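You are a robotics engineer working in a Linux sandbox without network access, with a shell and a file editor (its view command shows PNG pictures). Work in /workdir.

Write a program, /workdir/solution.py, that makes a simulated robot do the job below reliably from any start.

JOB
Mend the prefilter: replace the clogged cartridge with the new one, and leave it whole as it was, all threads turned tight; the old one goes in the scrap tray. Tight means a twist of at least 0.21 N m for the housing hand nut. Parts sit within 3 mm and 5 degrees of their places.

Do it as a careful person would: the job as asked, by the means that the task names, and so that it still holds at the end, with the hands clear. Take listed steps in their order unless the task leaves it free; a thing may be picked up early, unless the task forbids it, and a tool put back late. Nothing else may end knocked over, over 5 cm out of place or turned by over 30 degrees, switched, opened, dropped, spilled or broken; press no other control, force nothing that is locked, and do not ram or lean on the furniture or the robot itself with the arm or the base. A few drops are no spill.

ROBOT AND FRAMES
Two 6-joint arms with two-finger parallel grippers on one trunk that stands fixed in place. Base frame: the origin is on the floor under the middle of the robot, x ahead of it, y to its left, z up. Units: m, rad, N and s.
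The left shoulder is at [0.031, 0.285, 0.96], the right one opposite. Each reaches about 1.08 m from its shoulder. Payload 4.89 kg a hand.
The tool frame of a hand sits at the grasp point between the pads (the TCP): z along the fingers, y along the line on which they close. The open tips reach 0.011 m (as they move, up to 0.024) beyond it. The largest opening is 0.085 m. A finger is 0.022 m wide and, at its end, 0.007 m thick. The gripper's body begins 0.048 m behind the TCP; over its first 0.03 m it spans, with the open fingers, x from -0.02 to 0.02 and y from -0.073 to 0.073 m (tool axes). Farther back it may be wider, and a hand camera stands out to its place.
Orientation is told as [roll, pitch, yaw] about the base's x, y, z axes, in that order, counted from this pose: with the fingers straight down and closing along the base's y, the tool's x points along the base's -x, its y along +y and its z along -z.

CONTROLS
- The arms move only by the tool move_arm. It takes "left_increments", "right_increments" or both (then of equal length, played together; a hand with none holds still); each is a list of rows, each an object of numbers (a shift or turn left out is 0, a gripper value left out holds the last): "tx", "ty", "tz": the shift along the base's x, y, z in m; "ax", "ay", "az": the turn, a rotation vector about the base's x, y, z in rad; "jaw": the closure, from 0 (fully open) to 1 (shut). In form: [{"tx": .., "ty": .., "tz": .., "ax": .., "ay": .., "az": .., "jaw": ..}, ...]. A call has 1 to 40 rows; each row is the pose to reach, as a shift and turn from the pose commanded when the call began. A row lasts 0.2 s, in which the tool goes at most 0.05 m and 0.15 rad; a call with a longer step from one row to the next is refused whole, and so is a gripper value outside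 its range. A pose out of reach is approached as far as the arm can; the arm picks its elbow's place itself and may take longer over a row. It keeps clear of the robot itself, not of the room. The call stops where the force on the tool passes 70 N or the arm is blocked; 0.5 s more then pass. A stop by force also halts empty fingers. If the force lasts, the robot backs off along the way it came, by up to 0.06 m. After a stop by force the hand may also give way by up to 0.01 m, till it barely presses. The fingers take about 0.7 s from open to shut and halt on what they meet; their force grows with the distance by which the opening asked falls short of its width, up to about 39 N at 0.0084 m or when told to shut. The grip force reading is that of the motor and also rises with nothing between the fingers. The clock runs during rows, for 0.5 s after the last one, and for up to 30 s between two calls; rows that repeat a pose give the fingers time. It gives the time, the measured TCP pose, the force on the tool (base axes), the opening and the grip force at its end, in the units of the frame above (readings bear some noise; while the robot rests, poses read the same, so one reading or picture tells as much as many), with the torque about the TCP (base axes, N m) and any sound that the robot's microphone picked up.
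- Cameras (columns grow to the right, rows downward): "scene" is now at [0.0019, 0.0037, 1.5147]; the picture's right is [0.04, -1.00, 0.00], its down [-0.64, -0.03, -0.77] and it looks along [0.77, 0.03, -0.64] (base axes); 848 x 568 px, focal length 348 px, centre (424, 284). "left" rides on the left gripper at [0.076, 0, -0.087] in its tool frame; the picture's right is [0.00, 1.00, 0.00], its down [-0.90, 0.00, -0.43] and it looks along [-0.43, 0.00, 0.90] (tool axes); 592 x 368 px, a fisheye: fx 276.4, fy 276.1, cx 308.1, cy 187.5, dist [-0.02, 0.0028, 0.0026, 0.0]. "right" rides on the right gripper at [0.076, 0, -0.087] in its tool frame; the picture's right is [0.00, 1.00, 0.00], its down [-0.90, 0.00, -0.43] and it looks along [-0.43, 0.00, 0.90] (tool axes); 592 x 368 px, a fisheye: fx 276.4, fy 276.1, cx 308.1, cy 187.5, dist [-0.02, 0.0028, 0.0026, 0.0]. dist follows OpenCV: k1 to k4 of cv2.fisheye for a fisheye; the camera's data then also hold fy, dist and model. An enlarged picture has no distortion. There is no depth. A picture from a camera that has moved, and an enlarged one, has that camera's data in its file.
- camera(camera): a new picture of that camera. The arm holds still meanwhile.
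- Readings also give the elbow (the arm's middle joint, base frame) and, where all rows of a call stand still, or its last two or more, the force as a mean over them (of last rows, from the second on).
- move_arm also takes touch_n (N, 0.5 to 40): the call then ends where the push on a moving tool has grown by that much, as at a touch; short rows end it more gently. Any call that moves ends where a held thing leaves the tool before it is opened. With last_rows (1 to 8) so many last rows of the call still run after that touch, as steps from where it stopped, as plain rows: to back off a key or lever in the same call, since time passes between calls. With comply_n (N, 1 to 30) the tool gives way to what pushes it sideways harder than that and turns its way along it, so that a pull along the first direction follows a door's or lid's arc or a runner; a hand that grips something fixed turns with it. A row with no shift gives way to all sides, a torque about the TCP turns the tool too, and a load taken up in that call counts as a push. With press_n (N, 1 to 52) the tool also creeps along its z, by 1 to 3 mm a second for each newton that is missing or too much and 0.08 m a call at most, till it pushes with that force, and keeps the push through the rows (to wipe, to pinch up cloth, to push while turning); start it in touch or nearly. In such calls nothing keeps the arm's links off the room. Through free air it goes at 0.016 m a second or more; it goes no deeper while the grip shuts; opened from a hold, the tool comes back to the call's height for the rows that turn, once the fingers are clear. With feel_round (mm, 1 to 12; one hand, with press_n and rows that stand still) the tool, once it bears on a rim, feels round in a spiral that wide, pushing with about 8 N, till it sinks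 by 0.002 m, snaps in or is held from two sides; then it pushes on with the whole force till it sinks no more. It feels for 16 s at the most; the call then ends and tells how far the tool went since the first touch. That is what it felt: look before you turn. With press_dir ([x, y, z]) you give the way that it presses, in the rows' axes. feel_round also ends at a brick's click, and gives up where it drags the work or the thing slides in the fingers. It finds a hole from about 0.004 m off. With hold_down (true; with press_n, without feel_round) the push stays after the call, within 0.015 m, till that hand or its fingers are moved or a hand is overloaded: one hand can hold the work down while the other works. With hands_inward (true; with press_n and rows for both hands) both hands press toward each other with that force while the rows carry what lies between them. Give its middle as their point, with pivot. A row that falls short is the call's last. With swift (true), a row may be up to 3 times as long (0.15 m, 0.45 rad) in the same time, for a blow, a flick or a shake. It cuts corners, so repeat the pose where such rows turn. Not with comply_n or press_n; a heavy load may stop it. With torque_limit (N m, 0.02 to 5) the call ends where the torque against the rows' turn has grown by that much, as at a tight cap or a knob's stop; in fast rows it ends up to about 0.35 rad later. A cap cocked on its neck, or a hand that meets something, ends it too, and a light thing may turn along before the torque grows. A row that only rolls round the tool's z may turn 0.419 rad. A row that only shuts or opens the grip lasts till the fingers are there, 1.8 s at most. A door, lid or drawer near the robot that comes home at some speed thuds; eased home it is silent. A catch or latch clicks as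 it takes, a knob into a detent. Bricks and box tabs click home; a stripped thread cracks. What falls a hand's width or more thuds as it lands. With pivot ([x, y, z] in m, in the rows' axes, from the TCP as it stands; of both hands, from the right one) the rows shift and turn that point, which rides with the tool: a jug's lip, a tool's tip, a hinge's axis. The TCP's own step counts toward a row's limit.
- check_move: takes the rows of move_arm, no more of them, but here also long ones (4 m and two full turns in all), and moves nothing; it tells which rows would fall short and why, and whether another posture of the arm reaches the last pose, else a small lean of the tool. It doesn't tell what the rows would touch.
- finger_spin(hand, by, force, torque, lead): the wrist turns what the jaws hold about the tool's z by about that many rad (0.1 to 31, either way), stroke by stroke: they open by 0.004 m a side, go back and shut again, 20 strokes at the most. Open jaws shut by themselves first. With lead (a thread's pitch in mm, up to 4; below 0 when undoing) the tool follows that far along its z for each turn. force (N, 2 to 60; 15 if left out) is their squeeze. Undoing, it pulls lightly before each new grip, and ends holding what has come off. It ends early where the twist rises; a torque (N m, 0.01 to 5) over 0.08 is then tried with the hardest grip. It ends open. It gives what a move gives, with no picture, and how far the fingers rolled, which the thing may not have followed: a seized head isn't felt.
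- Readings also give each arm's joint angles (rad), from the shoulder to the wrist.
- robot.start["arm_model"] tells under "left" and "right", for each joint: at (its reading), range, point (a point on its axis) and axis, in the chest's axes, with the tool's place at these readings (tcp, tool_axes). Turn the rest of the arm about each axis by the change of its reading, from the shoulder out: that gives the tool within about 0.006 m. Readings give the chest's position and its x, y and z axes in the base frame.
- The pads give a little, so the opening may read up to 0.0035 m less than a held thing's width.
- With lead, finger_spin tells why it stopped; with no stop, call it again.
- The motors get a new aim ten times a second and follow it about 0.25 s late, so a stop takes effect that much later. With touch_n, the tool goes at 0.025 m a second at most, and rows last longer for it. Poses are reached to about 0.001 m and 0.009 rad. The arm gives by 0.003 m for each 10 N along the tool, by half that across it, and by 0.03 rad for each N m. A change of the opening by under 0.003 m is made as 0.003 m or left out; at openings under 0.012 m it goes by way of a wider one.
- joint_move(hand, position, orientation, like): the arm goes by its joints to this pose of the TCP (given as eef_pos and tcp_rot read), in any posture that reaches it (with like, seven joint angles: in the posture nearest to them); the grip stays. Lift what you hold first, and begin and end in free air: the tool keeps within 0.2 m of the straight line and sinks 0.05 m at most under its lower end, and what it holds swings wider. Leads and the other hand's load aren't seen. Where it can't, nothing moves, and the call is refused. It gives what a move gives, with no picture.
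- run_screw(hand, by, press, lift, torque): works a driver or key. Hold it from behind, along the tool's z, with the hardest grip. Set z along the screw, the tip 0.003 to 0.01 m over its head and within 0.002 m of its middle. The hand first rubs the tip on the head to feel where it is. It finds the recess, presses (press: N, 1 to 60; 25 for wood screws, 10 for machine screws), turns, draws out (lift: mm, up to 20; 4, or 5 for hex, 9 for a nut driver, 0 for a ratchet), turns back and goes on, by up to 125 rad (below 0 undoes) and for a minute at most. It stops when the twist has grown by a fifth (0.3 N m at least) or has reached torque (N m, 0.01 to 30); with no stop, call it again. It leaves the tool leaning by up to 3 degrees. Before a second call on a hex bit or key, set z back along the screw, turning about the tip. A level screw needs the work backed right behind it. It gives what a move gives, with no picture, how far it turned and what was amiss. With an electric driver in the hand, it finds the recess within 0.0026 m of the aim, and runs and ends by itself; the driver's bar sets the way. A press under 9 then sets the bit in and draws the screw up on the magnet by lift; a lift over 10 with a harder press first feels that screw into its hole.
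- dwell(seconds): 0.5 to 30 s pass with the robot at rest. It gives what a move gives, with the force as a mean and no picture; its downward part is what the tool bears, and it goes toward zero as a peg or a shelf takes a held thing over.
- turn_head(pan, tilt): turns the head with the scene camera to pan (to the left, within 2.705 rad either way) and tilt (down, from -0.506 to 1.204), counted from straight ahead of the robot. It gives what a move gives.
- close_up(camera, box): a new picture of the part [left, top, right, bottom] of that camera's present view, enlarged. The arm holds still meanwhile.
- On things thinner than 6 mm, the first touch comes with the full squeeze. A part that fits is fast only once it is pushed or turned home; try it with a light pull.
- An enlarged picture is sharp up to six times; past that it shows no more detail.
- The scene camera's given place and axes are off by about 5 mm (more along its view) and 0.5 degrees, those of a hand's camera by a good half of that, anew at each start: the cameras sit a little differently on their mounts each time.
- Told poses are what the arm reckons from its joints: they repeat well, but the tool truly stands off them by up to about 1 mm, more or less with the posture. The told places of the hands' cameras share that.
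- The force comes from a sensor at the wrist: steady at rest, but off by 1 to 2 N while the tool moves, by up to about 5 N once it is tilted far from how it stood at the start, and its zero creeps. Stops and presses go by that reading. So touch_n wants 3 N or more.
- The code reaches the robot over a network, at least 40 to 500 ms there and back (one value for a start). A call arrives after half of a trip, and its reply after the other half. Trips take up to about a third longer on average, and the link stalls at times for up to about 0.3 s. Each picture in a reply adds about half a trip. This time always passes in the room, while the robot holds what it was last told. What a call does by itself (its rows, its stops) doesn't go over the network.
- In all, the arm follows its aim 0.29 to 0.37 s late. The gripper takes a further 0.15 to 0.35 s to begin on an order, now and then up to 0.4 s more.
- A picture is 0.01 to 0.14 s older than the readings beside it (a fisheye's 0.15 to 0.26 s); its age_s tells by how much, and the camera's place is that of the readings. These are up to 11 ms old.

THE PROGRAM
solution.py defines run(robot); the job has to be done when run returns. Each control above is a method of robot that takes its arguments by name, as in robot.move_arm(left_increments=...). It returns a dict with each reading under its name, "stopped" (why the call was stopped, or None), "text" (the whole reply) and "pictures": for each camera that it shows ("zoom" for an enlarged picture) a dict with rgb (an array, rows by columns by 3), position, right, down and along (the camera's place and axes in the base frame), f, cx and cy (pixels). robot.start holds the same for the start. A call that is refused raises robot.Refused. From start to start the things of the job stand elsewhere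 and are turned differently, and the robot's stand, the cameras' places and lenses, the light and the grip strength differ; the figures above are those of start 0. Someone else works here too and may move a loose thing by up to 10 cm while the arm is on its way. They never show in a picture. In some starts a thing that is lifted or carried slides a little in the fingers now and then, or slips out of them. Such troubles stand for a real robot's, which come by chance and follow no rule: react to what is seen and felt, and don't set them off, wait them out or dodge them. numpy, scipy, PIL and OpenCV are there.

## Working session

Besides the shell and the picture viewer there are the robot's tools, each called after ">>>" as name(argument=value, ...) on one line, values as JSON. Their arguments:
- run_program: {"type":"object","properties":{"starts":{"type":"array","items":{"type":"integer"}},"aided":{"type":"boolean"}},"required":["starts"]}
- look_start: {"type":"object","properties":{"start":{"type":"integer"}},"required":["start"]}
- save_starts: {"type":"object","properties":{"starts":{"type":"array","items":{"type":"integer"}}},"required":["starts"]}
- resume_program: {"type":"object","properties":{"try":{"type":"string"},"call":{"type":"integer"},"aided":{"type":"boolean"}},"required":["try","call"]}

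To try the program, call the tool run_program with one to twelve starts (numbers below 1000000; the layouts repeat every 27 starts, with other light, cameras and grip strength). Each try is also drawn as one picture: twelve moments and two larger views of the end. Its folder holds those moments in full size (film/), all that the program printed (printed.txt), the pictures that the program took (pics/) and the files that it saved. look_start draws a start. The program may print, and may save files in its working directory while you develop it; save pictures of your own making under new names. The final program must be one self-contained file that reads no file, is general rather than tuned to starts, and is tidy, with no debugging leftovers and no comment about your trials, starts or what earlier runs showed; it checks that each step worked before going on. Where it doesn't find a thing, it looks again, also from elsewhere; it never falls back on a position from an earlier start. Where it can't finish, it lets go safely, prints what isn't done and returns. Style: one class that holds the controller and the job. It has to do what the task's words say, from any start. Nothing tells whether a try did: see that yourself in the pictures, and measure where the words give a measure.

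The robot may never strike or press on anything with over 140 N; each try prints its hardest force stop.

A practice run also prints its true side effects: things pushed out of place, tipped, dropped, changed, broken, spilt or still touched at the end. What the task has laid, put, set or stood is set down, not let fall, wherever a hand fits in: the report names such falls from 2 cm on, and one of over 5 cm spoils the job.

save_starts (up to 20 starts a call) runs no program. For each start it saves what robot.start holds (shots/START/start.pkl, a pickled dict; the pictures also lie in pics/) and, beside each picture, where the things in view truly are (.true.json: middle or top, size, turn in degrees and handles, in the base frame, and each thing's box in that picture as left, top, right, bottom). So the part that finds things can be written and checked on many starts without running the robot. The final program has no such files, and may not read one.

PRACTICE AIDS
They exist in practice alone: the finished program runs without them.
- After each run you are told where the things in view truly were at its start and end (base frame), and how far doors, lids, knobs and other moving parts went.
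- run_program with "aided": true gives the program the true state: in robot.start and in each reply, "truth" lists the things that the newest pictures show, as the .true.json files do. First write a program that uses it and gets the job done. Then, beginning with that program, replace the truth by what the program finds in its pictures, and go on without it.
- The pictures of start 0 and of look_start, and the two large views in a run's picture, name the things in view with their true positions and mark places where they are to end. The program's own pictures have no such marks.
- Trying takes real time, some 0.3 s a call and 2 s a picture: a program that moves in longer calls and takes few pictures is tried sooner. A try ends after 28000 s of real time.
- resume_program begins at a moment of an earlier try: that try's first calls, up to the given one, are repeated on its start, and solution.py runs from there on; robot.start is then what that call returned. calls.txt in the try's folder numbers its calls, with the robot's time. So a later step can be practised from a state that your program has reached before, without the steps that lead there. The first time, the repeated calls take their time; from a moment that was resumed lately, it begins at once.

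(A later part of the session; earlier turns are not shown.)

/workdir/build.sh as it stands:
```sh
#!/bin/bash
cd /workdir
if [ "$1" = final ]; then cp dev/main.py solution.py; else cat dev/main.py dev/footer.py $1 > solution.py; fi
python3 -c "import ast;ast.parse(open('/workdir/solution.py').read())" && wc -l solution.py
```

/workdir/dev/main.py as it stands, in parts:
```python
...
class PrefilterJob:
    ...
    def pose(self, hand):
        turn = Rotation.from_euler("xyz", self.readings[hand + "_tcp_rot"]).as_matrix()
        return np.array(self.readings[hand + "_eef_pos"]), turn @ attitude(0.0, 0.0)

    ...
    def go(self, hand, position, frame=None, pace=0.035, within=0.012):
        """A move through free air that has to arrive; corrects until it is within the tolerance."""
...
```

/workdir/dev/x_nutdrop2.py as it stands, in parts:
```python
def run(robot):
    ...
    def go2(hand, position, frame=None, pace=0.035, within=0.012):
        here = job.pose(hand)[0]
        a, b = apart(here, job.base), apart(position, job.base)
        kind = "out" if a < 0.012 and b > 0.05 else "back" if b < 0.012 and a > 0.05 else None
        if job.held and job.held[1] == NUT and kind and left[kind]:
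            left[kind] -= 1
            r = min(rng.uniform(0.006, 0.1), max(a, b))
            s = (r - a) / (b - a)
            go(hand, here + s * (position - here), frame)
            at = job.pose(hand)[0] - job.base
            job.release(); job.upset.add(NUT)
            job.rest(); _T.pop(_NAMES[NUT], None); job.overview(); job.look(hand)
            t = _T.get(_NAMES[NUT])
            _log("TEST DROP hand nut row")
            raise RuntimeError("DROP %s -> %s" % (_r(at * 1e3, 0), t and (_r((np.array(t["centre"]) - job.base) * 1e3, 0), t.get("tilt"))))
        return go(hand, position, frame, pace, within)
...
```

>>> run_program(starts=[52,53,54,55,56,57,58,59,60,61,62,63], aided=true)

```text
start 52: the program crashed; ended at 0 s after 0 calls; force stops 0; side effects: none; picture: runs/048_start52/film.png
truly, at the start (base frame, m): new cartridge middle [0.75, -0.132, 0.772], turned 149.0 degrees; filter housing middle [0.85, 0.04, 0.813], turned -90.0 degrees; housing hand nut middle [0.85, 0.04, 0.861], turned -90.0 degrees; scrap tray inside top [0.826, 0.295, 0.744], turned -8.0 degrees
truly, at the end (base frame, m): new cartridge middle [0.75, -0.132, 0.772], turned 149.0 degrees; filter housing middle [0.85, 0.04, 0.813], turned -90.0 degrees; housing hand nut middle [0.85, 0.04, 0.861], turned -90.0 degrees; scrap tray inside top [0.826, 0.295, 0.744], turned -8.0 degrees
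Traceback (most recent call last):
  File "solution.py", line 1348, in run
    job.run()
    ~~~~~~~^^
  File "solution.py", line 1229, in run
    if blocked or not self.attempt(name, step, *part):
                      ~~~~~~~~~~~~^^^^^^^^^^^^^^^^^^^
  File "solution.py", line 1241, in attempt
    if step(*arguments):
       ~~~~^^^^^^^^^^^^
  File "solution.py", line 720, in find_filter
    self.rest()
    ~~~~~~~~~^^
  File "solution.py", line 290, in rest
    self.go(hand, aside, attitude(0.0, 0.0))
    ~~~~~~~^^^^^^^^^^^^^^^^^^^^^^^^^^^^^^^^^
  File "solution.py", line 1324, in go2
    a, b = apart(here, job.base), apart(position, job.base)
           ~~~~~^^^^^^^^^^^^^^^^
  File "solution.py", line 79, in apart
    return np.linalg.norm((a - b)[..., :2], axis=-1)
                           ~~^~~
TypeError: unsupported operand type(s) for -: 'float' and 'NoneType'

start 53: the program crashed; ended at 0 s after 0 calls; force stops 0; side effects: none; picture: runs/048_start53/film.png
truly, at the start (base frame, m): new cartridge middle [0.853, -0.264, 0.772], turned 118.0 degrees; filter housing middle [0.8, -0.01, 0.813], turned -90.0 degrees; housing hand nut middle [0.8, -0.01, 0.861], turned -90.0 degrees; scrap tray inside top [0.798, 0.176, 0.744], turned 7.0 degrees
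truly, at the end (base frame, m): new cartridge middle [0.853, -0.264, 0.772], turned 118.0 degrees; filter housing middle [0.8, -0.01, 0.813], turned -90.0 degrees; housing hand nut middle [0.8, -0.01, 0.861], turned -90.0 degrees; scrap tray inside top [0.798, 0.176, 0.744], turned 7.0 degrees
Traceback (most recent call last):
  File "solution.py", line 1348, in run
    job.run()
    ~~~~~~~^^
  File "solution.py", line 1229, in run
    if blocked or not self.attempt(name, step, *part):
                      ~~~~~~~~~~~~^^^^^^^^^^^^^^^^^^^
  File "solution.py", line 1241, in attempt
    if step(*arguments):
       ~~~~^^^^^^^^^^^^
  File "solution.py", line 720, in find_filter
    self.rest()
    ~~~~~~~~~^^
  File "solution.py", line 290, in rest
    self.go(hand, aside, attitude(0.0, 0.0))
    ~~~~~~~^^^^^^^^^^^^^^^^^^^^^^^^^^^^^^^^^
  File "solution.py", line 1324, in go2
    a, b = apart(here, job.base), apart(position, job.base)
           ~~~~~^^^^^^^^^^^^^^^^
  File "solution.py", line 79, in apart
    return np.linalg.norm((a - b)[..., :2], axis=-1)
                           ~~^~~
TypeError: unsupported operand type(s) for -: 'float' and 'NoneType'

start 54: the program crashed; ended at 0 s after 0 calls; force stops 0; side effects: none; picture: runs/048_start54/film.png
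truly, at the start (base frame, m): new cartridge middle [0.877, -0.168, 0.772], turned 56.0 degrees; filter housing middle [0.85, -0.01, 0.813], turned -90.0 degrees; housing hand nut middle [0.85, -0.01, 0.861], turned -90.0 degrees; scrap tray inside top [0.829, 0.178, 0.744], turned -6.0 degrees
truly, at the end (base frame, m): new cartridge middle [0.877, -0.168, 0.772], turned 56.0 degrees; filter housing middle [0.85, -0.01, 0.813], turned -90.0 degrees; housing hand nut middle [0.85, -0.01, 0.861], turned -90.0 degrees; scrap tray inside top [0.829, 0.178, 0.744], turned -6.0 degrees
Traceback (most recent call last):
  File "solution.py", line 1348, in run
    job.run()
    ~~~~~~~^^
  File "solution.py", line 1229, in run
    if blocked or not self.attempt(name, step, *part):
                      ~~~~~~~~~~~~^^^^^^^^^^^^^^^^^^^
  File "solution.py", line 1241, in attempt
    if step(*arguments):
       ~~~~^^^^^^^^^^^^
  File "solution.py", line 720, in find_filter
    self.rest()
    ~~~~~~~~~^^
  File "solution.py", line 290, in rest
    self.go(hand, aside, attitude(0.0, 0.0))
    ~~~~~~~^^^^^^^^^^^^^^^^^^^^^^^^^^^^^^^^^
  File "solution.py", line 1324, in go2
    a, b = apart(here, job.base), apart(position, job.base)
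           ~~~~~^^^^^^^^^^^^^^^^
  File "solution.py", line 79, in apart
    return np.linalg.norm((a - b)[..., :2], axis=-1)
                           ~~^~~
TypeError: unsupported operand type(s) for -: 'float' and 'NoneType'

start 55: the program crashed; ended at 0 s after 0 calls; force stops 0; side effects: none; picture: runs/048_start55/film.png
truly, at the start (base frame, m): new cartridge middle [0.739, 0.08, 0.772], turned -155.0 degrees; filter housing middle [0.8, -0.01, 0.813], turned -90.0 degrees; housing hand nut middle [0.8, -0.01, 0.861], turned -90.0 degrees; scrap tray inside top [0.806, 0.257, 0.744], turned 12.0 degrees; scrap tray middle [0.806, 0.257, 0.755], turned -78.0 degrees
truly, at the end (base frame, m): new cartridge middle [0.739, 0.08, 0.772], turned -155.0 degrees; filter housing middle [0.8, -0.01, 0.813], turned -90.0 degrees; housing hand nut middle [0.8, -0.01, 0.861], turned -90.0 degrees; scrap tray inside top [0.806, 0.257, 0.744], turned 12.0 degrees; scrap tray middle [0.806, 0.257, 0.755], turned -78.0 degrees
Traceback (most recent call last):
  File "solution.py", line 1348, in run
    job.run()
    ~~~~~~~^^
  File "solution.py", line 1229, in run
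    if blocked or not self.attempt(name, step, *part):
                      ~~~~~~~~~~~~^^^^^^^^^^^^^^^^^^^
  File "solution.py", line 1241, in attempt
    if step(*arguments):
       ~~~~^^^^^^^^^^^^
  File "solution.py", line 720, in find_filter
    self.rest()
    ~~~~~~~~~^^
  File "solution.py", line 290, in rest
    self.go(hand, aside, attitude(0.0, 0.0))
    ~~~~~~~^^^^^^^^^^^^^^^^^^^^^^^^^^^^^^^^^
  File "solution.py", line 1324, in go2
    a, b = apart(here, job.base), apart(position, job.base)
           ~~~~~^^^^^^^^^^^^^^^^
  File "solution.py", line 79, in apart
    return np.linalg.norm((a - b)[..., :2], axis=-1)
                           ~~^~~
TypeError: unsupported operand type(s) for -: 'float' and 'NoneType'

start 56: the program crashed; ended at 0 s after 0 calls; force stops 0; side effects: none; picture: runs/048_start56/film.png
truly, at the start (base frame, m): new cartridge middle [0.928, -0.109, 0.772], turned -105.0 degrees; filter housing middle [0.85, 0.09, 0.813], turned -90.0 degrees; housing hand nut middle [0.85, 0.09, 0.861], turned -90.0 degrees; scrap tray inside top [0.933, 0.272, 0.744], turned -4.0 degrees; scrap tray middle [0.933, 0.272, 0.755], turned -94.0 degrees
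truly, at the end (base frame, m): new cartridge middle [0.928, -0.109, 0.772], turned -105.0 degrees; filter housing middle [0.85, 0.09, 0.813], turned -90.0 degrees; housing hand nut middle [0.85, 0.09, 0.861], turned -90.0 degrees; scrap tray inside top [0.933, 0.272, 0.744], turned -4.0 degrees; scrap tray middle [0.933, 0.272, 0.755], turned -94.0 degrees
Traceback (most recent call last):
  File "solution.py", line 1348, in run
    job.run()
    ~~~~~~~^^
  File "solution.py", line 1229, in run
    if blocked or not self.attempt(name, step, *part):
                      ~~~~~~~~~~~~^^^^^^^^^^^^^^^^^^^
  File "solution.py", line 1241, in attempt
    if step(*arguments):
       ~~~~^^^^^^^^^^^^
  File "solution.py", line 720, in find_filter
    self.rest()
    ~~~~~~~~~^^
  File "solution.py", line 290, in rest
    self.go(hand, aside, attitude(0.0, 0.0))
    ~~~~~~~^^^^^^^^^^^^^^^^^^^^^^^^^^^^^^^^^
  File "solution.py", line 1324, in go2
    a, b = apart(here, job.base), apart(position, job.base)
           ~~~~~^^^^^^^^^^^^^^^^
  File "solution.py", line 79, in apart
    return np.linalg.norm((a - b)[..., :2], axis=-1)
                           ~~^~~
TypeError: unsupported operand type(s) for -: 'float' and 'NoneType'

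start 57: the program crashed; ended at 0 s after 0 calls; force stops 0; side effects: none; picture: runs/048_start57/film.png
truly, at the start (base frame, m): new cartridge middle [0.747, -0.111, 0.772], turned -158.0 degrees; filter housing middle [0.85, -0.06, 0.813], turned -90.0 degrees; housing hand nut middle [0.85, -0.06, 0.861], turned -90.0 degrees; scrap tray inside top [0.853, 0.174, 0.744], turned 21.0 degrees
truly, at the end (base frame, m): new cartridge middle [0.747, -0.111, 0.772], turned -158.0 degrees; filter housing middle [0.85, -0.06, 0.813], turned -90.0 degrees; housing hand nut middle [0.85, -0.06, 0.861], turned -90.0 degrees; scrap tray inside top [0.853, 0.174, 0.744], turned 21.0 degrees
Traceback (most recent call last):
  File "solution.py", line 1348, in run
    job.run()
    ~~~~~~~^^
  File "solution.py", line 1229, in run
    if blocked or not self.attempt(name, step, *part):
                      ~~~~~~~~~~~~^^^^^^^^^^^^^^^^^^^
  File "solution.py", line 1241, in attempt
    if step(*arguments):
       ~~~~^^^^^^^^^^^^
  File "solution.py", line 720, in find_filter
    self.rest()
    ~~~~~~~~~^^
  File "solution.py", line 290, in rest
    self.go(hand, aside, attitude(0.0, 0.0))
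    ~~~~~~~^^^^^^^^^^^^^^^^^^^^^^^^^^^^^^^^^
  File "solution.py", line 1324, in go2
    a, b = apart(here, job.base), apart(position, job.base)
           ~~~~~^^^^^^^^^^^^^^^^
  File "solution.py", line 79, in apart
    return np.linalg.norm((a - b)[..., :2], axis=-1)
                           ~~^~~
TypeError: unsupported operand type(s) for -: 'float' and 'NoneType'

start 58: the program crashed; ended at 0 s after 0 calls; force stops 0; side effects: none; picture: runs/048_start58/film.png
truly, at the start (base frame, m): new cartridge middle [0.853, -0.268, 0.772], turned 123.0 degrees; filter housing middle [0.75, -0.06, 0.813], turned -90.0 degrees; housing hand nut middle [0.75, -0.06, 0.861], turned -90.0 degrees; scrap tray inside top [0.733, 0.195, 0.744], turned 37.0 degrees; scrap tray middle [0.733, 0.195, 0.755], turned -53.0 degrees
truly, at the end (base frame, m): new cartridge middle [0.853, -0.268, 0.772], turned 123.0 degrees; filter housing middle [0.75, -0.06, 0.813], turned -90.0 degrees; housing hand nut middle [0.75, -0.06, 0.861], turned -90.0 degrees; scrap tray inside top [0.733, 0.195, 0.744], turned 37.0 degrees; scrap tray middle [0.733, 0.195, 0.755], turned -53.0 degrees
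Traceback (most recent call last):
  File "solution.py", line 1348, in run
    job.run()
    ~~~~~~~^^
  File "solution.py", line 1229, in run
    if blocked or not self.attempt(name, step, *part):
                      ~~~~~~~~~~~~^^^^^^^^^^^^^^^^^^^
  File "solution.py", line 1241, in attempt
    if step(*arguments):
       ~~~~^^^^^^^^^^^^
  File "solution.py", line 720, in find_filter
    self.rest()
    ~~~~~~~~~^^
  File "solution.py", line 290, in rest
    self.go(hand, aside, attitude(0.0, 0.0))
    ~~~~~~~^^^^^^^^^^^^^^^^^^^^^^^^^^^^^^^^^
  File "solution.py", line 1324, in go2
    a, b = apart(here, job.base), apart(position, job.base)
           ~~~~~^^^^^^^^^^^^^^^^
  File "solution.py", line 79, in apart
    return np.linalg.norm((a - b)[..., :2], axis=-1)
                           ~~^~~
TypeError: unsupported operand type(s) for -: 'float' and 'NoneType'

start 59: the program crashed; ended at 0 s after 0 calls; force stops 0; side effects: none; picture: runs/048_start59/film.png
truly, at the start (base frame, m): new cartridge middle [0.759, 0.202, 0.772], turned 114.0 degrees; filter housing middle [0.85, 0.09, 0.813], turned -90.0 degrees; housing hand nut middle [0.85, 0.09, 0.861], turned -90.0 degrees; scrap tray inside top [0.812, 0.357, 0.744], turned -29.0 degrees
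truly, at the end (base frame, m): new cartridge middle [0.759, 0.202, 0.772], turned 114.0 degrees; filter housing middle [0.85, 0.09, 0.813], turned -90.0 degrees; housing hand nut middle [0.85, 0.09, 0.861], turned -90.0 degrees; scrap tray inside top [0.812, 0.357, 0.744], turned -29.0 degrees
Traceback (most recent call last):
  File "solution.py", line 1348, in run
    job.run()
    ~~~~~~~^^
  File "solution.py", line 1229, in run
    if blocked or not self.attempt(name, step, *part):
                      ~~~~~~~~~~~~^^^^^^^^^^^^^^^^^^^
  File "solution.py", line 1241, in attempt
    if step(*arguments):
       ~~~~^^^^^^^^^^^^
  File "solution.py", line 720, in find_filter
    self.rest()
    ~~~~~~~~~^^
  File "solution.py", line 290, in rest
    self.go(hand, aside, attitude(0.0, 0.0))
    ~~~~~~~^^^^^^^^^^^^^^^^^^^^^^^^^^^^^^^^^
  File "solution.py", line 1324, in go2
    a, b = apart(here, job.base), apart(position, job.base)
           ~~~~~^^^^^^^^^^^^^^^^
  File "solution.py", line 79, in apart
    return np.linalg.norm((a - b)[..., :2], axis=-1)
                           ~~^~~
TypeError: unsupported operand type(s) for -: 'float' and 'NoneType'

start 60: the program crashed; ended at 0 s after 0 calls; force stops 0; side effects: none; picture: runs/048_start60/film.png
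truly, at the start (base frame, m): new cartridge middle [0.635, -0.037, 0.772], turned 38.0 degrees; filter housing middle [0.75, -0.01, 0.813], turned -90.0 degrees; housing hand nut middle [0.75, -0.01, 0.861], turned -90.0 degrees; scrap tray inside top [0.748, 0.191, 0.744], turned -8.0 degrees; scrap tray middle [0.748, 0.191, 0.755], turned -98.0 degrees
truly, at the end (base frame, m): new cartridge middle [0.635, -0.037, 0.772], turned 38.0 degrees; filter housing middle [0.75, -0.01, 0.813], turned -90.0 degrees; housing hand nut middle [0.75, -0.01, 0.861], turned -90.0 degrees; scrap tray inside top [0.748, 0.191, 0.744], turned -8.0 degrees; scrap tray middle [0.748, 0.191, 0.755], turned -98.0 degrees
Traceback (most recent call last):
  File "solution.py", line 1348, in run
    job.run()
    ~~~~~~~^^
  File "solution.py", line 1229, in run
    if blocked or not self.attempt(name, step, *part):
                      ~~~~~~~~~~~~^^^^^^^^^^^^^^^^^^^
  File "solution.py", line 1241, in attempt
    if step(*arguments):
       ~~~~^^^^^^^^^^^^
  File "solution.py", line 720, in find_filter
    self.rest()
    ~~~~~~~~~^^
  File "solution.py", line 290, in rest
    self.go(hand, aside, attitude(0.0, 0.0))
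    ~~~~~~~^^^^^^^^^^^^^^^^^^^^^^^^^^^^^^^^^
  File "solution.py", line 1324, in go2
    a, b = apart(here, job.base), apart(position, job.base)
           ~~~~~^^^^^^^^^^^^^^^^
  File "solution.py", line 79, in apart
    return np.linalg.norm((a - b)[..., :2], axis=-1)
                           ~~^~~
TypeError: unsupported operand type(s) for -: 'float' and 'NoneType'

start 61: the program crashed; ended at 0 s after 0 calls; force stops 0; side effects: none; picture: runs/048_start61/film.png
truly, at the start (base frame, m): new cartridge middle [0.768, -0.201, 0.772], turned -41.0 degrees; filter housing middle [0.75, -0.06, 0.813], turned -90.0 degrees; housing hand nut middle [0.75, -0.06, 0.861], turned -90.0 degrees; scrap tray inside top [0.743, 0.18, 0.744], turned -32.0 degrees; scrap tray middle [0.743, 0.18, 0.755], turned -122.0 degrees
truly, at the end (base frame, m): new cartridge middle [0.768, -0.201, 0.772], turned -41.0 degrees; filter housing middle [0.75, -0.06, 0.813], turned -90.0 degrees; housing hand nut middle [0.75, -0.06, 0.861], turned -90.0 degrees; scrap tray inside top [0.743, 0.18, 0.744], turned -32.0 degrees; scrap tray middle [0.743, 0.18, 0.755], turned -122.0 degrees
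Traceback (most recent call last):
  File "solution.py", line 1348, in run
    job.run()
    ~~~~~~~^^
  File "solution.py", line 1229, in run
    if blocked or not self.attempt(name, step, *part):
                      ~~~~~~~~~~~~^^^^^^^^^^^^^^^^^^^
  File "solution.py", line 1241, in attempt
    if step(*arguments):
       ~~~~^^^^^^^^^^^^
  File "solution.py", line 720, in find_filter
    self.rest()
    ~~~~~~~~~^^
  File "solution.py", line 290, in rest
    self.go(hand, aside, attitude(0.0, 0.0))
    ~~~~~~~^^^^^^^^^^^^^^^^^^^^^^^^^^^^^^^^^
  File "solution.py", line 1324, in go2
    a, b = apart(here, job.base), apart(position, job.base)
           ~~~~~^^^^^^^^^^^^^^^^
  File "solution.py", line 79, in apart
    return np.linalg.norm((a - b)[..., :2], axis=-1)
                           ~~^~~
TypeError: unsupported operand type(s) for -: 'float' and 'NoneType'

start 62: the program crashed; ended at 0 s after 0 calls; force stops 0; side effects: none; picture: runs/048_start62/film.png
truly, at the start (base frame, m): new cartridge middle [0.716, -0.097, 0.772], turned 122.0 degrees; filter housing middle [0.8, 0.04, 0.813], turned -90.0 degrees; housing hand nut middle [0.8, 0.04, 0.861], turned -90.0 degrees; scrap tray inside top [0.831, 0.29, 0.744], turned 8.0 degrees
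truly, at the end (base frame, m): new cartridge middle [0.716, -0.097, 0.772], turned 122.0 degrees; filter housing middle [0.8, 0.04, 0.813], turned -90.0 degrees; housing hand nut middle [0.8, 0.04, 0.861], turned -90.0 degrees; scrap tray inside top [0.831, 0.29, 0.744], turned 8.0 degrees
Traceback (most recent call last):
  File "solution.py", line 1348, in run
    job.run()
    ~~~~~~~^^
  File "solution.py", line 1229, in run
    if blocked or not self.attempt(name, step, *part):
                      ~~~~~~~~~~~~^^^^^^^^^^^^^^^^^^^
  File "solution.py", line 1241, in attempt
    if step(*arguments):
       ~~~~^^^^^^^^^^^^
  File "solution.py", line 720, in find_filter
    self.rest()
    ~~~~~~~~~^^
  File "solution.py", line 290, in rest
    self.go(hand, aside, attitude(0.0, 0.0))
    ~~~~~~~^^^^^^^^^^^^^^^^^^^^^^^^^^^^^^^^^
  File "solution.py", line 1324, in go2
    a, b = apart(here, job.base), apart(position, job.base)
           ~~~~~^^^^^^^^^^^^^^^^
  File "solution.py", line 79, in apart
    return np.linalg.norm((a - b)[..., :2], axis=-1)
                           ~~^~~
TypeError: unsupported operand type(s) for -: 'float' and 'NoneType'

start 63: the program crashed; ended at 0 s after 0 calls; force stops 0; side effects: none; picture: runs/048_start63/film.png
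truly, at the start (base frame, m): new cartridge middle [0.808, -0.11, 0.772], turned 34.0 degrees; filter housing middle [0.85, 0.04, 0.813], turned -90.0 degrees; housing hand nut middle [0.85, 0.04, 0.861], turned -90.0 degrees; scrap tray inside top [0.816, 0.192, 0.744], turned 16.0 degrees; scrap tray middle [0.816, 0.192, 0.755], turned -74.0 degrees
truly, at the end (base frame, m): new cartridge middle [0.808, -0.11, 0.772], turned 34.0 degrees; filter housing middle [0.85, 0.04, 0.813], turned -90.0 degrees; housing hand nut middle [0.85, 0.04, 0.861], turned -90.0 degrees; scrap tray inside top [0.816, 0.192, 0.744], turned 16.0 degrees; scrap tray middle [0.816, 0.192, 0.755], turned -74.0 degrees
Traceback (most recent call last):
  File "solution.py", line 1348, in run
    job.run()
    ~~~~~~~^^
  File "solution.py", line 1229, in run
    if blocked or not self.attempt(name, step, *part):
                      ~~~~~~~~~~~~^^^^^^^^^^^^^^^^^^^
  File "solution.py", line 1241, in attempt
    if step(*arguments):
       ~~~~^^^^^^^^^^^^
  File "solution.py", line 720, in find_filter
    self.rest()
    ~~~~~~~~~^^
  File "solution.py", line 290, in rest
    self.go(hand, aside, attitude(0.0, 0.0))
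    ~~~~~~~^^^^^^^^^^^^^^^^^^^^^^^^^^^^^^^^^
  File "solution.py", line 1324, in go2
    a, b = apart(here, job.base), apart(position, job.base)
           ~~~~~^^^^^^^^^^^^^^^^
  File "solution.py", line 79, in apart
    return np.linalg.norm((a - b)[..., :2], axis=-1)
                           ~~^~~
TypeError: unsupported operand type(s) for -: 'float' and 'NoneType'
```

```bash
cd /workdir && cp dev/main_v12.py solution.py
```

```text
(no output)
```

```bash
cd /workdir && python3 - <<'E'
s=open('dev/x_nutdrop2.py').read()
s=s.replace("        here = job.pose(hand)[0]\n        a, b","        if not job.held:\n            return go(hand, position, frame, pace, within)\n        here = job.pose(hand)[0]\n        a, b")
open('dev/x_nutdrop2.py','w').write(s)
E
./build.sh dev/x_nutdrop2.py
```

```text
1354 solution.py
```

>>> run_program(starts=[52,53,54,55,56,57,58,59,60,61,62,63], aided=true)

```text
start 52: the program ran to its end; ended at 1719 s after 677 calls; force stops 0; side effects: none; picture: runs/049_start52/film.png
truly, at the start (base frame, m): new cartridge middle [0.75, -0.132, 0.772], turned 149.0 degrees; filter housing middle [0.85, 0.04, 0.813], turned -90.0 degrees; housing hand nut middle [0.85, 0.04, 0.861], turned -90.0 degrees; scrap tray inside top [0.826, 0.295, 0.744], turned -8.0 degrees
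truly, at the end (base frame, m): filter housing middle [0.85, 0.04, 0.813], turned -88.0 degrees; housing hand nut middle [0.815, 0.111, 0.752], turned -27.0 degrees; clogged cartridge middle [0.83, 0.301, 0.776], turned -71.0 degrees; scrap tray inside top [0.826, 0.299, 0.744], turned -7.0 degrees
#77 undo : DROP [-0, 84, 137] -> ([5, 137, 12], 47)
#280 screw: DROP [-15, 27, 166] -> ([-106, 31, 15], 90)
#375 screw: DROP [0, 43, 160] -> ([-60, 59, 12], 47)
#474 screw: DROP [-51, 79, 133] -> ([-38, 70, 12], 47)
#510 screw: the right arm falls 3 mm short
#552 screw: the hand nut is stuck
#577 screw: the left arm falls 4 mm short
#599 screw: the left hand meets something on its way down
#623 screw: the left arm falls 3 mm short
#648 screw: the left arm falls 4 mm short
#674 screw: the left arm falls 4 mm short
#677 Not done: screw the hand nut tight

start 53: the program ran to its end; ended at 1479 s after 754 calls; force stops 0; side effects: none; picture: runs/049_start53/film.png
truly, at the start (base frame, m): new cartridge middle [0.853, -0.264, 0.772], turned 118.0 degrees; filter housing middle [0.8, -0.01, 0.813], turned -90.0 degrees; housing hand nut middle [0.8, -0.01, 0.861], turned -90.0 degrees; scrap tray inside top [0.798, 0.176, 0.744], turned 7.0 degrees
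truly, at the end (base frame, m): new cartridge middle [0.8, -0.01, 0.806], turned 36.0 degrees; filter housing middle [1.272, -0.337, 0.769], turned 151.0 degrees; housing hand nut middle [0.936, -0.215, 0.752], turned 13.0 degrees; clogged cartridge middle [0.802, 0.177, 0.776], turned -72.0 degrees; scrap tray inside top [0.798, 0.176, 0.744], turned 7.0 degrees
#77 undo : DROP [6, -26, 170] -> ([135, -201, 12], 47)
#110 put t: the housing has slipped out of the fingers
#134 put t: the housing is not to be seen
#158 put t: the housing is not to be seen
#181 put t: the housing is not to be seen
#204 put t: the housing is not to be seen
#227 put t: the housing is not to be seen
#250 put t: the housing is not to be seen
#273 put t: the housing is not to be seen
#296 put t: the housing is not to be seen
#319 put t: the housing is not to be seen
#379 fit t: the new cartridge has slipped out of the fingers
#446 fit t: the new cartridge has slipped out of the fingers
#547 put t: the housing is not to be seen
#570 put t: the housing is not to be seen
#593 put t: the housing is not to be seen
#616 put t: the housing is not to be seen
#639 put t: the housing is not to be seen
#662 put t: the housing is not to be seen
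#685 put t: the housing is not to be seen
#708 put t: the housing is not to be seen
#731 put t: the housing is not to be seen
#754 put t: the housing is not to be seen
#754 Not done: put the housing aside; put the housing back; screw the hand nut tight

start 54: the program ran to its end; ended at 1237 s after 565 calls; force stops 0; side effects: none; picture: runs/049_start54/film.png
truly, at the start (base frame, m): new cartridge middle [0.877, -0.168, 0.772], turned 56.0 degrees; filter housing middle [0.85, -0.01, 0.813], turned -90.0 degrees; housing hand nut middle [0.85, -0.01, 0.861], turned -90.0 degrees; scrap tray inside top [0.829, 0.178, 0.744], turned -6.0 degrees
truly, at the end (base frame, m): filter housing middle [0.85, -0.01, 0.813], turned -90.0 degrees; housing hand nut middle [0.85, -0.01, 0.861], turned 69.0 degrees; clogged cartridge middle [0.834, 0.181, 0.776], turned -78.0 degrees; scrap tray inside top [0.829, 0.178, 0.744], turned -6.0 degrees
#75 undo : DROP [2, -11, 181] -> ([167, -34, 12], 47)
#353 screw: DROP [5, -52, 169] -> ([140, -81, 9], 0)
#413 screw: DROP [-0, -57, 157] -> ([34, -405, 9], 0)
#442 screw: DROP [7, -79, 169] -> None

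start 55: the program ran to its end; ended at 1544 s after 674 calls; force stops 0; side effects: none; picture: runs/049_start55/film.png
truly, at the start (base frame, m): new cartridge middle [0.739, 0.08, 0.772], turned -155.0 degrees; filter housing middle [0.8, -0.01, 0.813], turned -90.0 degrees; housing hand nut middle [0.8, -0.01, 0.861], turned -90.0 degrees; scrap tray inside top [0.806, 0.257, 0.744], turned 12.0 degrees; scrap tray middle [0.806, 0.257, 0.755], turned -78.0 degrees
truly, at the end (base frame, m): new cartridge middle [0.8, -0.01, 0.806], turned -166.0 degrees; filter housing middle [0.8, -0.01, 0.813], turned -88.0 degrees; housing hand nut middle [0.8, -0.01, 0.861], turned 114.0 degrees; clogged cartridge middle [0.809, 0.258, 0.776], turned -65.0 degrees; scrap tray inside top [0.806, 0.257, 0.744], turned 12.0 degrees
#78 undo : DROP [18, -75, 147] -> None
#344 screw: DROP [3, -13, 177] -> ([61, -314, 12], 47)
#400 screw: DROP [8, -34, 167] -> ([125, -153, 10], 180)
#523 screw: DROP [17, -70, 149] -> None

start 56: the program ran to its end; ended at 1521 s after 660 calls; force stops 0; side effects: none; picture: runs/049_start56/film.png
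truly, at the start (base frame, m): new cartridge middle [0.928, -0.109, 0.772], turned -105.0 degrees; filter housing middle [0.85, 0.09, 0.813], turned -90.0 degrees; housing hand nut middle [0.85, 0.09, 0.861], turned -90.0 degrees; scrap tray inside top [0.933, 0.272, 0.744], turned -4.0 degrees; scrap tray middle [0.933, 0.272, 0.755], turned -94.0 degrees
truly, at the end (base frame, m): filter housing middle [0.85, 0.09, 0.813], turned -89.0 degrees; housing hand nut middle [0.891, 0.288, 0.753], turned -158.0 degrees; clogged cartridge middle [0.939, 0.275, 0.776], turned -78.0 degrees; scrap tray inside top [0.933, 0.272, 0.744], turned -4.0 degrees
#78 undo : DROP [-4, 9, 178] -> None
#190 fit t: the new cartridge has slipped out of the fingers
#331 put t: the left camera does not find the housing where it should be
#460 screw: DROP [4, 74, 167] -> ([41, 198, 13], 180)
#489 screw: the left camera does not find the hand nut where it should be
#518 screw: the left camera does not find the hand nut where it should be
#591 screw: the hand nut is not to be seen
#660 screw: the hand nut is not to be seen
#660 Not done: screw the hand nut tight

start 57: the program ran to its end; ended at 1742 s after 676 calls; force stops 0; side effects: none; picture: runs/049_start57/film.png
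truly, at the start (base frame, m): new cartridge middle [0.747, -0.111, 0.772], turned -158.0 degrees; filter housing middle [0.85, -0.06, 0.813], turned -90.0 degrees; housing hand nut middle [0.85, -0.06, 0.861], turned -90.0 degrees; scrap tray inside top [0.853, 0.174, 0.744], turned 21.0 degrees
truly, at the end (base frame, m): filter housing middle [0.851, -0.06, 0.813], turned -86.0 degrees; housing hand nut middle [0.85, -0.06, 0.861], turned -154.0 degrees; clogged cartridge middle [0.857, 0.173, 0.776], turned -72.0 degrees; scrap tray inside top [0.853, 0.174, 0.744], turned 21.0 degrees
#78 undo : DROP [6, -77, 146] -> ([258, -506, 15], 90)
#370 screw: DROP [6, -91, 140] -> ([23, -143, 10], 180)
#476 screw: DROP [6, -74, 148] -> ([66, -232, 12], 47)
#532 screw: DROP [2, -34, 167] -> ([104, -281, 15], 90)
#556 screw: the right hand cannot take the hand nut to its place
#588 screw: the hand nut has slipped out of the fingers

start 58: the program ran to its end; ended at 1456 s after 610 calls; force stops 0; side effects: none; picture: runs/049_start58/film.png
truly, at the start (base frame, m): new cartridge middle [0.853, -0.268, 0.772], turned 123.0 degrees; filter housing middle [0.75, -0.06, 0.813], turned -90.0 degrees; housing hand nut middle [0.75, -0.06, 0.861], turned -90.0 degrees; scrap tray inside top [0.733, 0.195, 0.744], turned 37.0 degrees; scrap tray middle [0.733, 0.195, 0.755], turned -53.0 degrees
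truly, at the end (base frame, m): filter housing middle [0.751, -0.06, 0.813], turned -89.0 degrees; housing hand nut middle [0.75, -0.06, 0.861], turned -158.0 degrees; clogged cartridge middle [0.737, 0.195, 0.776], turned -73.0 degrees; scrap tray inside top [0.733, 0.195, 0.744], turned 37.0 degrees
#77 undo : DROP [49, -78, 139] -> ([77, -31, 9], 0)
#278 screw: DROP [77, -30, 139] -> ([77, -30, 9], 0)
#319 screw: DROP [61, -24, 148] -> ([60, -24, 9], 0)
#372 screw: the right hand meets something on its way down
#459 screw: the right camera does not find the hand nut where it should be
#488 screw: DROP [6, -31, 169] -> ([181, -145, 15], 90)

start 59: the program ran to its end; ended at 1178 s after 693 calls; force stops 0; side effects: cf bell on the floor; cf nut on the floor; picture: runs/049_start59/film.png
truly, at the start (base frame, m): new cartridge middle [0.759, 0.202, 0.772], turned 114.0 degrees; filter housing middle [0.85, 0.09, 0.813], turned -90.0 degrees; housing hand nut middle [0.85, 0.09, 0.861], turned -90.0 degrees; scrap tray inside top [0.812, 0.357, 0.744], turned -29.0 degrees
truly, at the end (base frame, m): new cartridge middle [0.85, 0.09, 0.806], turned 100.0 degrees; filter housing middle [0.32, 0.003, 0.029], turned -103.0 degrees; housing hand nut middle [0.245, -0.078, 0.009], turned 137.0 degrees; clogged cartridge middle [0.817, 0.359, 0.776], turned -71.0 degrees; scrap tray inside top [0.812, 0.357, 0.744], turned -29.0 degrees
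#79 undo : DROP [-42, -50, 148] -> ([-600, -165, -731], 0)
#129 undo : the hand nut is not to be seen
#178 undo : the hand nut is not to be seen
#199 put t: the housing has slipped out of the fingers
#222 put t: the housing is not to be seen
#246 put t: the housing is not to be seen
#268 put t: the housing is not to be seen
#290 put t: the housing is not to be seen
#312 put t: the housing is not to be seen
#334 put t: the housing is not to be seen
#356 put t: the housing is not to be seen
#378 put t: the housing is not to be seen
#400 put t: the housing is not to be seen
#493 put t: the housing is not to be seen
#515 put t: the housing is not to be seen
#537 put t: the housing is not to be seen
#559 put t: the housing is not to be seen
#582 put t: the housing is not to be seen
#605 put t: the housing is not to be seen
#627 put t: the housing is not to be seen
#649 put t: the housing is not to be seen
#671 put t: the housing is not to be seen
#693 put t: the housing is not to be seen
#693 Not done: undo the hand nut and put it aside; put the housing aside; put the housing back; screw the hand nut tight

start 60: the program ran to its end; ended at 1132 s after 517 calls; force stops 0; side effects: none; picture: runs/049_start60/film.png
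truly, at the start (base frame, m): new cartridge middle [0.635, -0.037, 0.772], turned 38.0 degrees; filter housing middle [0.75, -0.01, 0.813], turned -90.0 degrees; housing hand nut middle [0.75, -0.01, 0.861], turned -90.0 degrees; scrap tray inside top [0.748, 0.191, 0.744], turned -8.0 degrees; scrap tray middle [0.748, 0.191, 0.755], turned -98.0 degrees
truly, at the end (base frame, m): new cartridge middle [0.75, -0.01, 0.806], turned 38.0 degrees; filter housing middle [0.75, -0.009, 0.813], turned -90.0 degrees; housing hand nut middle [0.75, -0.01, 0.861], turned -10.0 degrees; clogged cartridge middle [0.752, 0.193, 0.776], turned -74.0 degrees; scrap tray inside top [0.748, 0.191, 0.744], turned -8.0 degrees
#81 undo : DROP [49, -70, 140] -> ([52, -70, 9], 0)
#251 screw: DROP [53, -71, 135] -> ([124, -242, 9], 0)
#278 screw: DROP [5, -12, 180] -> ([303, -82, 10], 180)
#290 screw: the right hand meets something on its way down
#306 screw: the right hand meets something on its way down
#431 screw: DROP [17, -23, 168] -> ([102, -169, 12], 47)

start 61: the program ran to its end; ended at 782 s after 363 calls; force stops 0; side effects: none; picture: runs/049_start61/film.png
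truly, at the start (base frame, m): new cartridge middle [0.768, -0.201, 0.772], turned -41.0 degrees; filter housing middle [0.75, -0.06, 0.813], turned -90.0 degrees; housing hand nut middle [0.75, -0.06, 0.861], turned -90.0 degrees; scrap tray inside top [0.743, 0.18, 0.744], turned -32.0 degrees; scrap tray middle [0.743, 0.18, 0.755], turned -122.0 degrees
truly, at the end (base frame, m): new cartridge middle [0.75, -0.06, 0.806], turned -22.0 degrees; filter housing middle [0.751, -0.06, 0.813], turned -89.0 degrees; housing hand nut middle [1.163, -0.295, 0.749], turned 147.0 degrees; clogged cartridge middle [0.748, 0.18, 0.776], turned -74.0 degrees; scrap tray inside top [0.743, 0.18, 0.744], turned -32.0 degrees
#79 undo : DROP [5, -36, 173] -> ([413, -235, 8], 0)
#128 undo : the hand nut is not to be seen
#314 screw: the hand nut is not to be seen
#363 screw: the hand nut is not to be seen
#363 Not done: screw the hand nut tight

start 62: the program ran to its end; ended at 1529 s after 681 calls; force stops 0; side effects: none; picture: runs/049_start62/film.png
truly, at the start (base frame, m): new cartridge middle [0.716, -0.097, 0.772], turned 122.0 degrees; filter housing middle [0.8, 0.04, 0.813], turned -90.0 degrees; housing hand nut middle [0.8, 0.04, 0.861], turned -90.0 degrees; scrap tray inside top [0.831, 0.29, 0.744], turned 8.0 degrees
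truly, at the end (base frame, m): filter housing middle [0.801, 0.04, 0.813], turned -90.0 degrees; housing hand nut middle [0.8, 0.04, 0.861], turned -59.0 degrees; clogged cartridge middle [0.831, 0.293, 0.776], turned -72.0 degrees; scrap tray inside top [0.831, 0.291, 0.744], turned 8.0 degrees
#80 undo : DROP [25, 67, 145] -> ([24, 68, 9], 0)
#249 screw: the hand nut is stuck
#275 screw: the hand nut is stuck
#301 screw: the hand nut is stuck
#325 screw: the hand nut is stuck
#350 screw: the hand nut is stuck
#375 screw: the hand nut is stuck
#406 screw: DROP [31, 69, 143] -> ([-8, 99, 12], 47)
#477 screw: DROP [5, 13, 176] -> ([-103, 139, 10], 180)
#564 screw: DROP [-35, -8, 163] -> ([-131, 85, 10], 180)

start 63: the program ran to its end; ended at 1071 s after 539 calls; force stops 0; side effects: none; picture: runs/049_start63/film.png
truly, at the start (base frame, m): new cartridge middle [0.808, -0.11, 0.772], turned 34.0 degrees; filter housing middle [0.85, 0.04, 0.813], turned -90.0 degrees; housing hand nut middle [0.85, 0.04, 0.861], turned -90.0 degrees; scrap tray inside top [0.816, 0.192, 0.744], turned 16.0 degrees; scrap tray middle [0.816, 0.192, 0.755], turned -74.0 degrees
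truly, at the end (base frame, m): new cartridge middle [0.85, 0.04, 0.806], turned 45.0 degrees; filter housing middle [0.85, 0.04, 0.813], turned -90.0 degrees; housing hand nut middle [1.243, 0.414, 0.755], turned -92.0 degrees; clogged cartridge middle [0.82, 0.192, 0.776], turned -78.0 degrees; scrap tray inside top [0.816, 0.192, 0.744], turned 16.0 degrees
#84 undo : DROP [8, 73, 168] -> ([393, 374, 15], 90)
#140 undo : the hand nut is not to be seen
#152 undo : the right camera does not find the hand nut where it should be
#216 undo : the hand nut is not to be seen
#279 undo : the hand nut is not to be seen
#480 screw: the hand nut is not to be seen
#539 screw: the hand nut is not to be seen
#539 Not done: undo the hand nut and put it aside; screw the hand nut tight
```

```bash
cd /workdir && cp dev/main_v12.py solution.py
```

```text
(no output)
```

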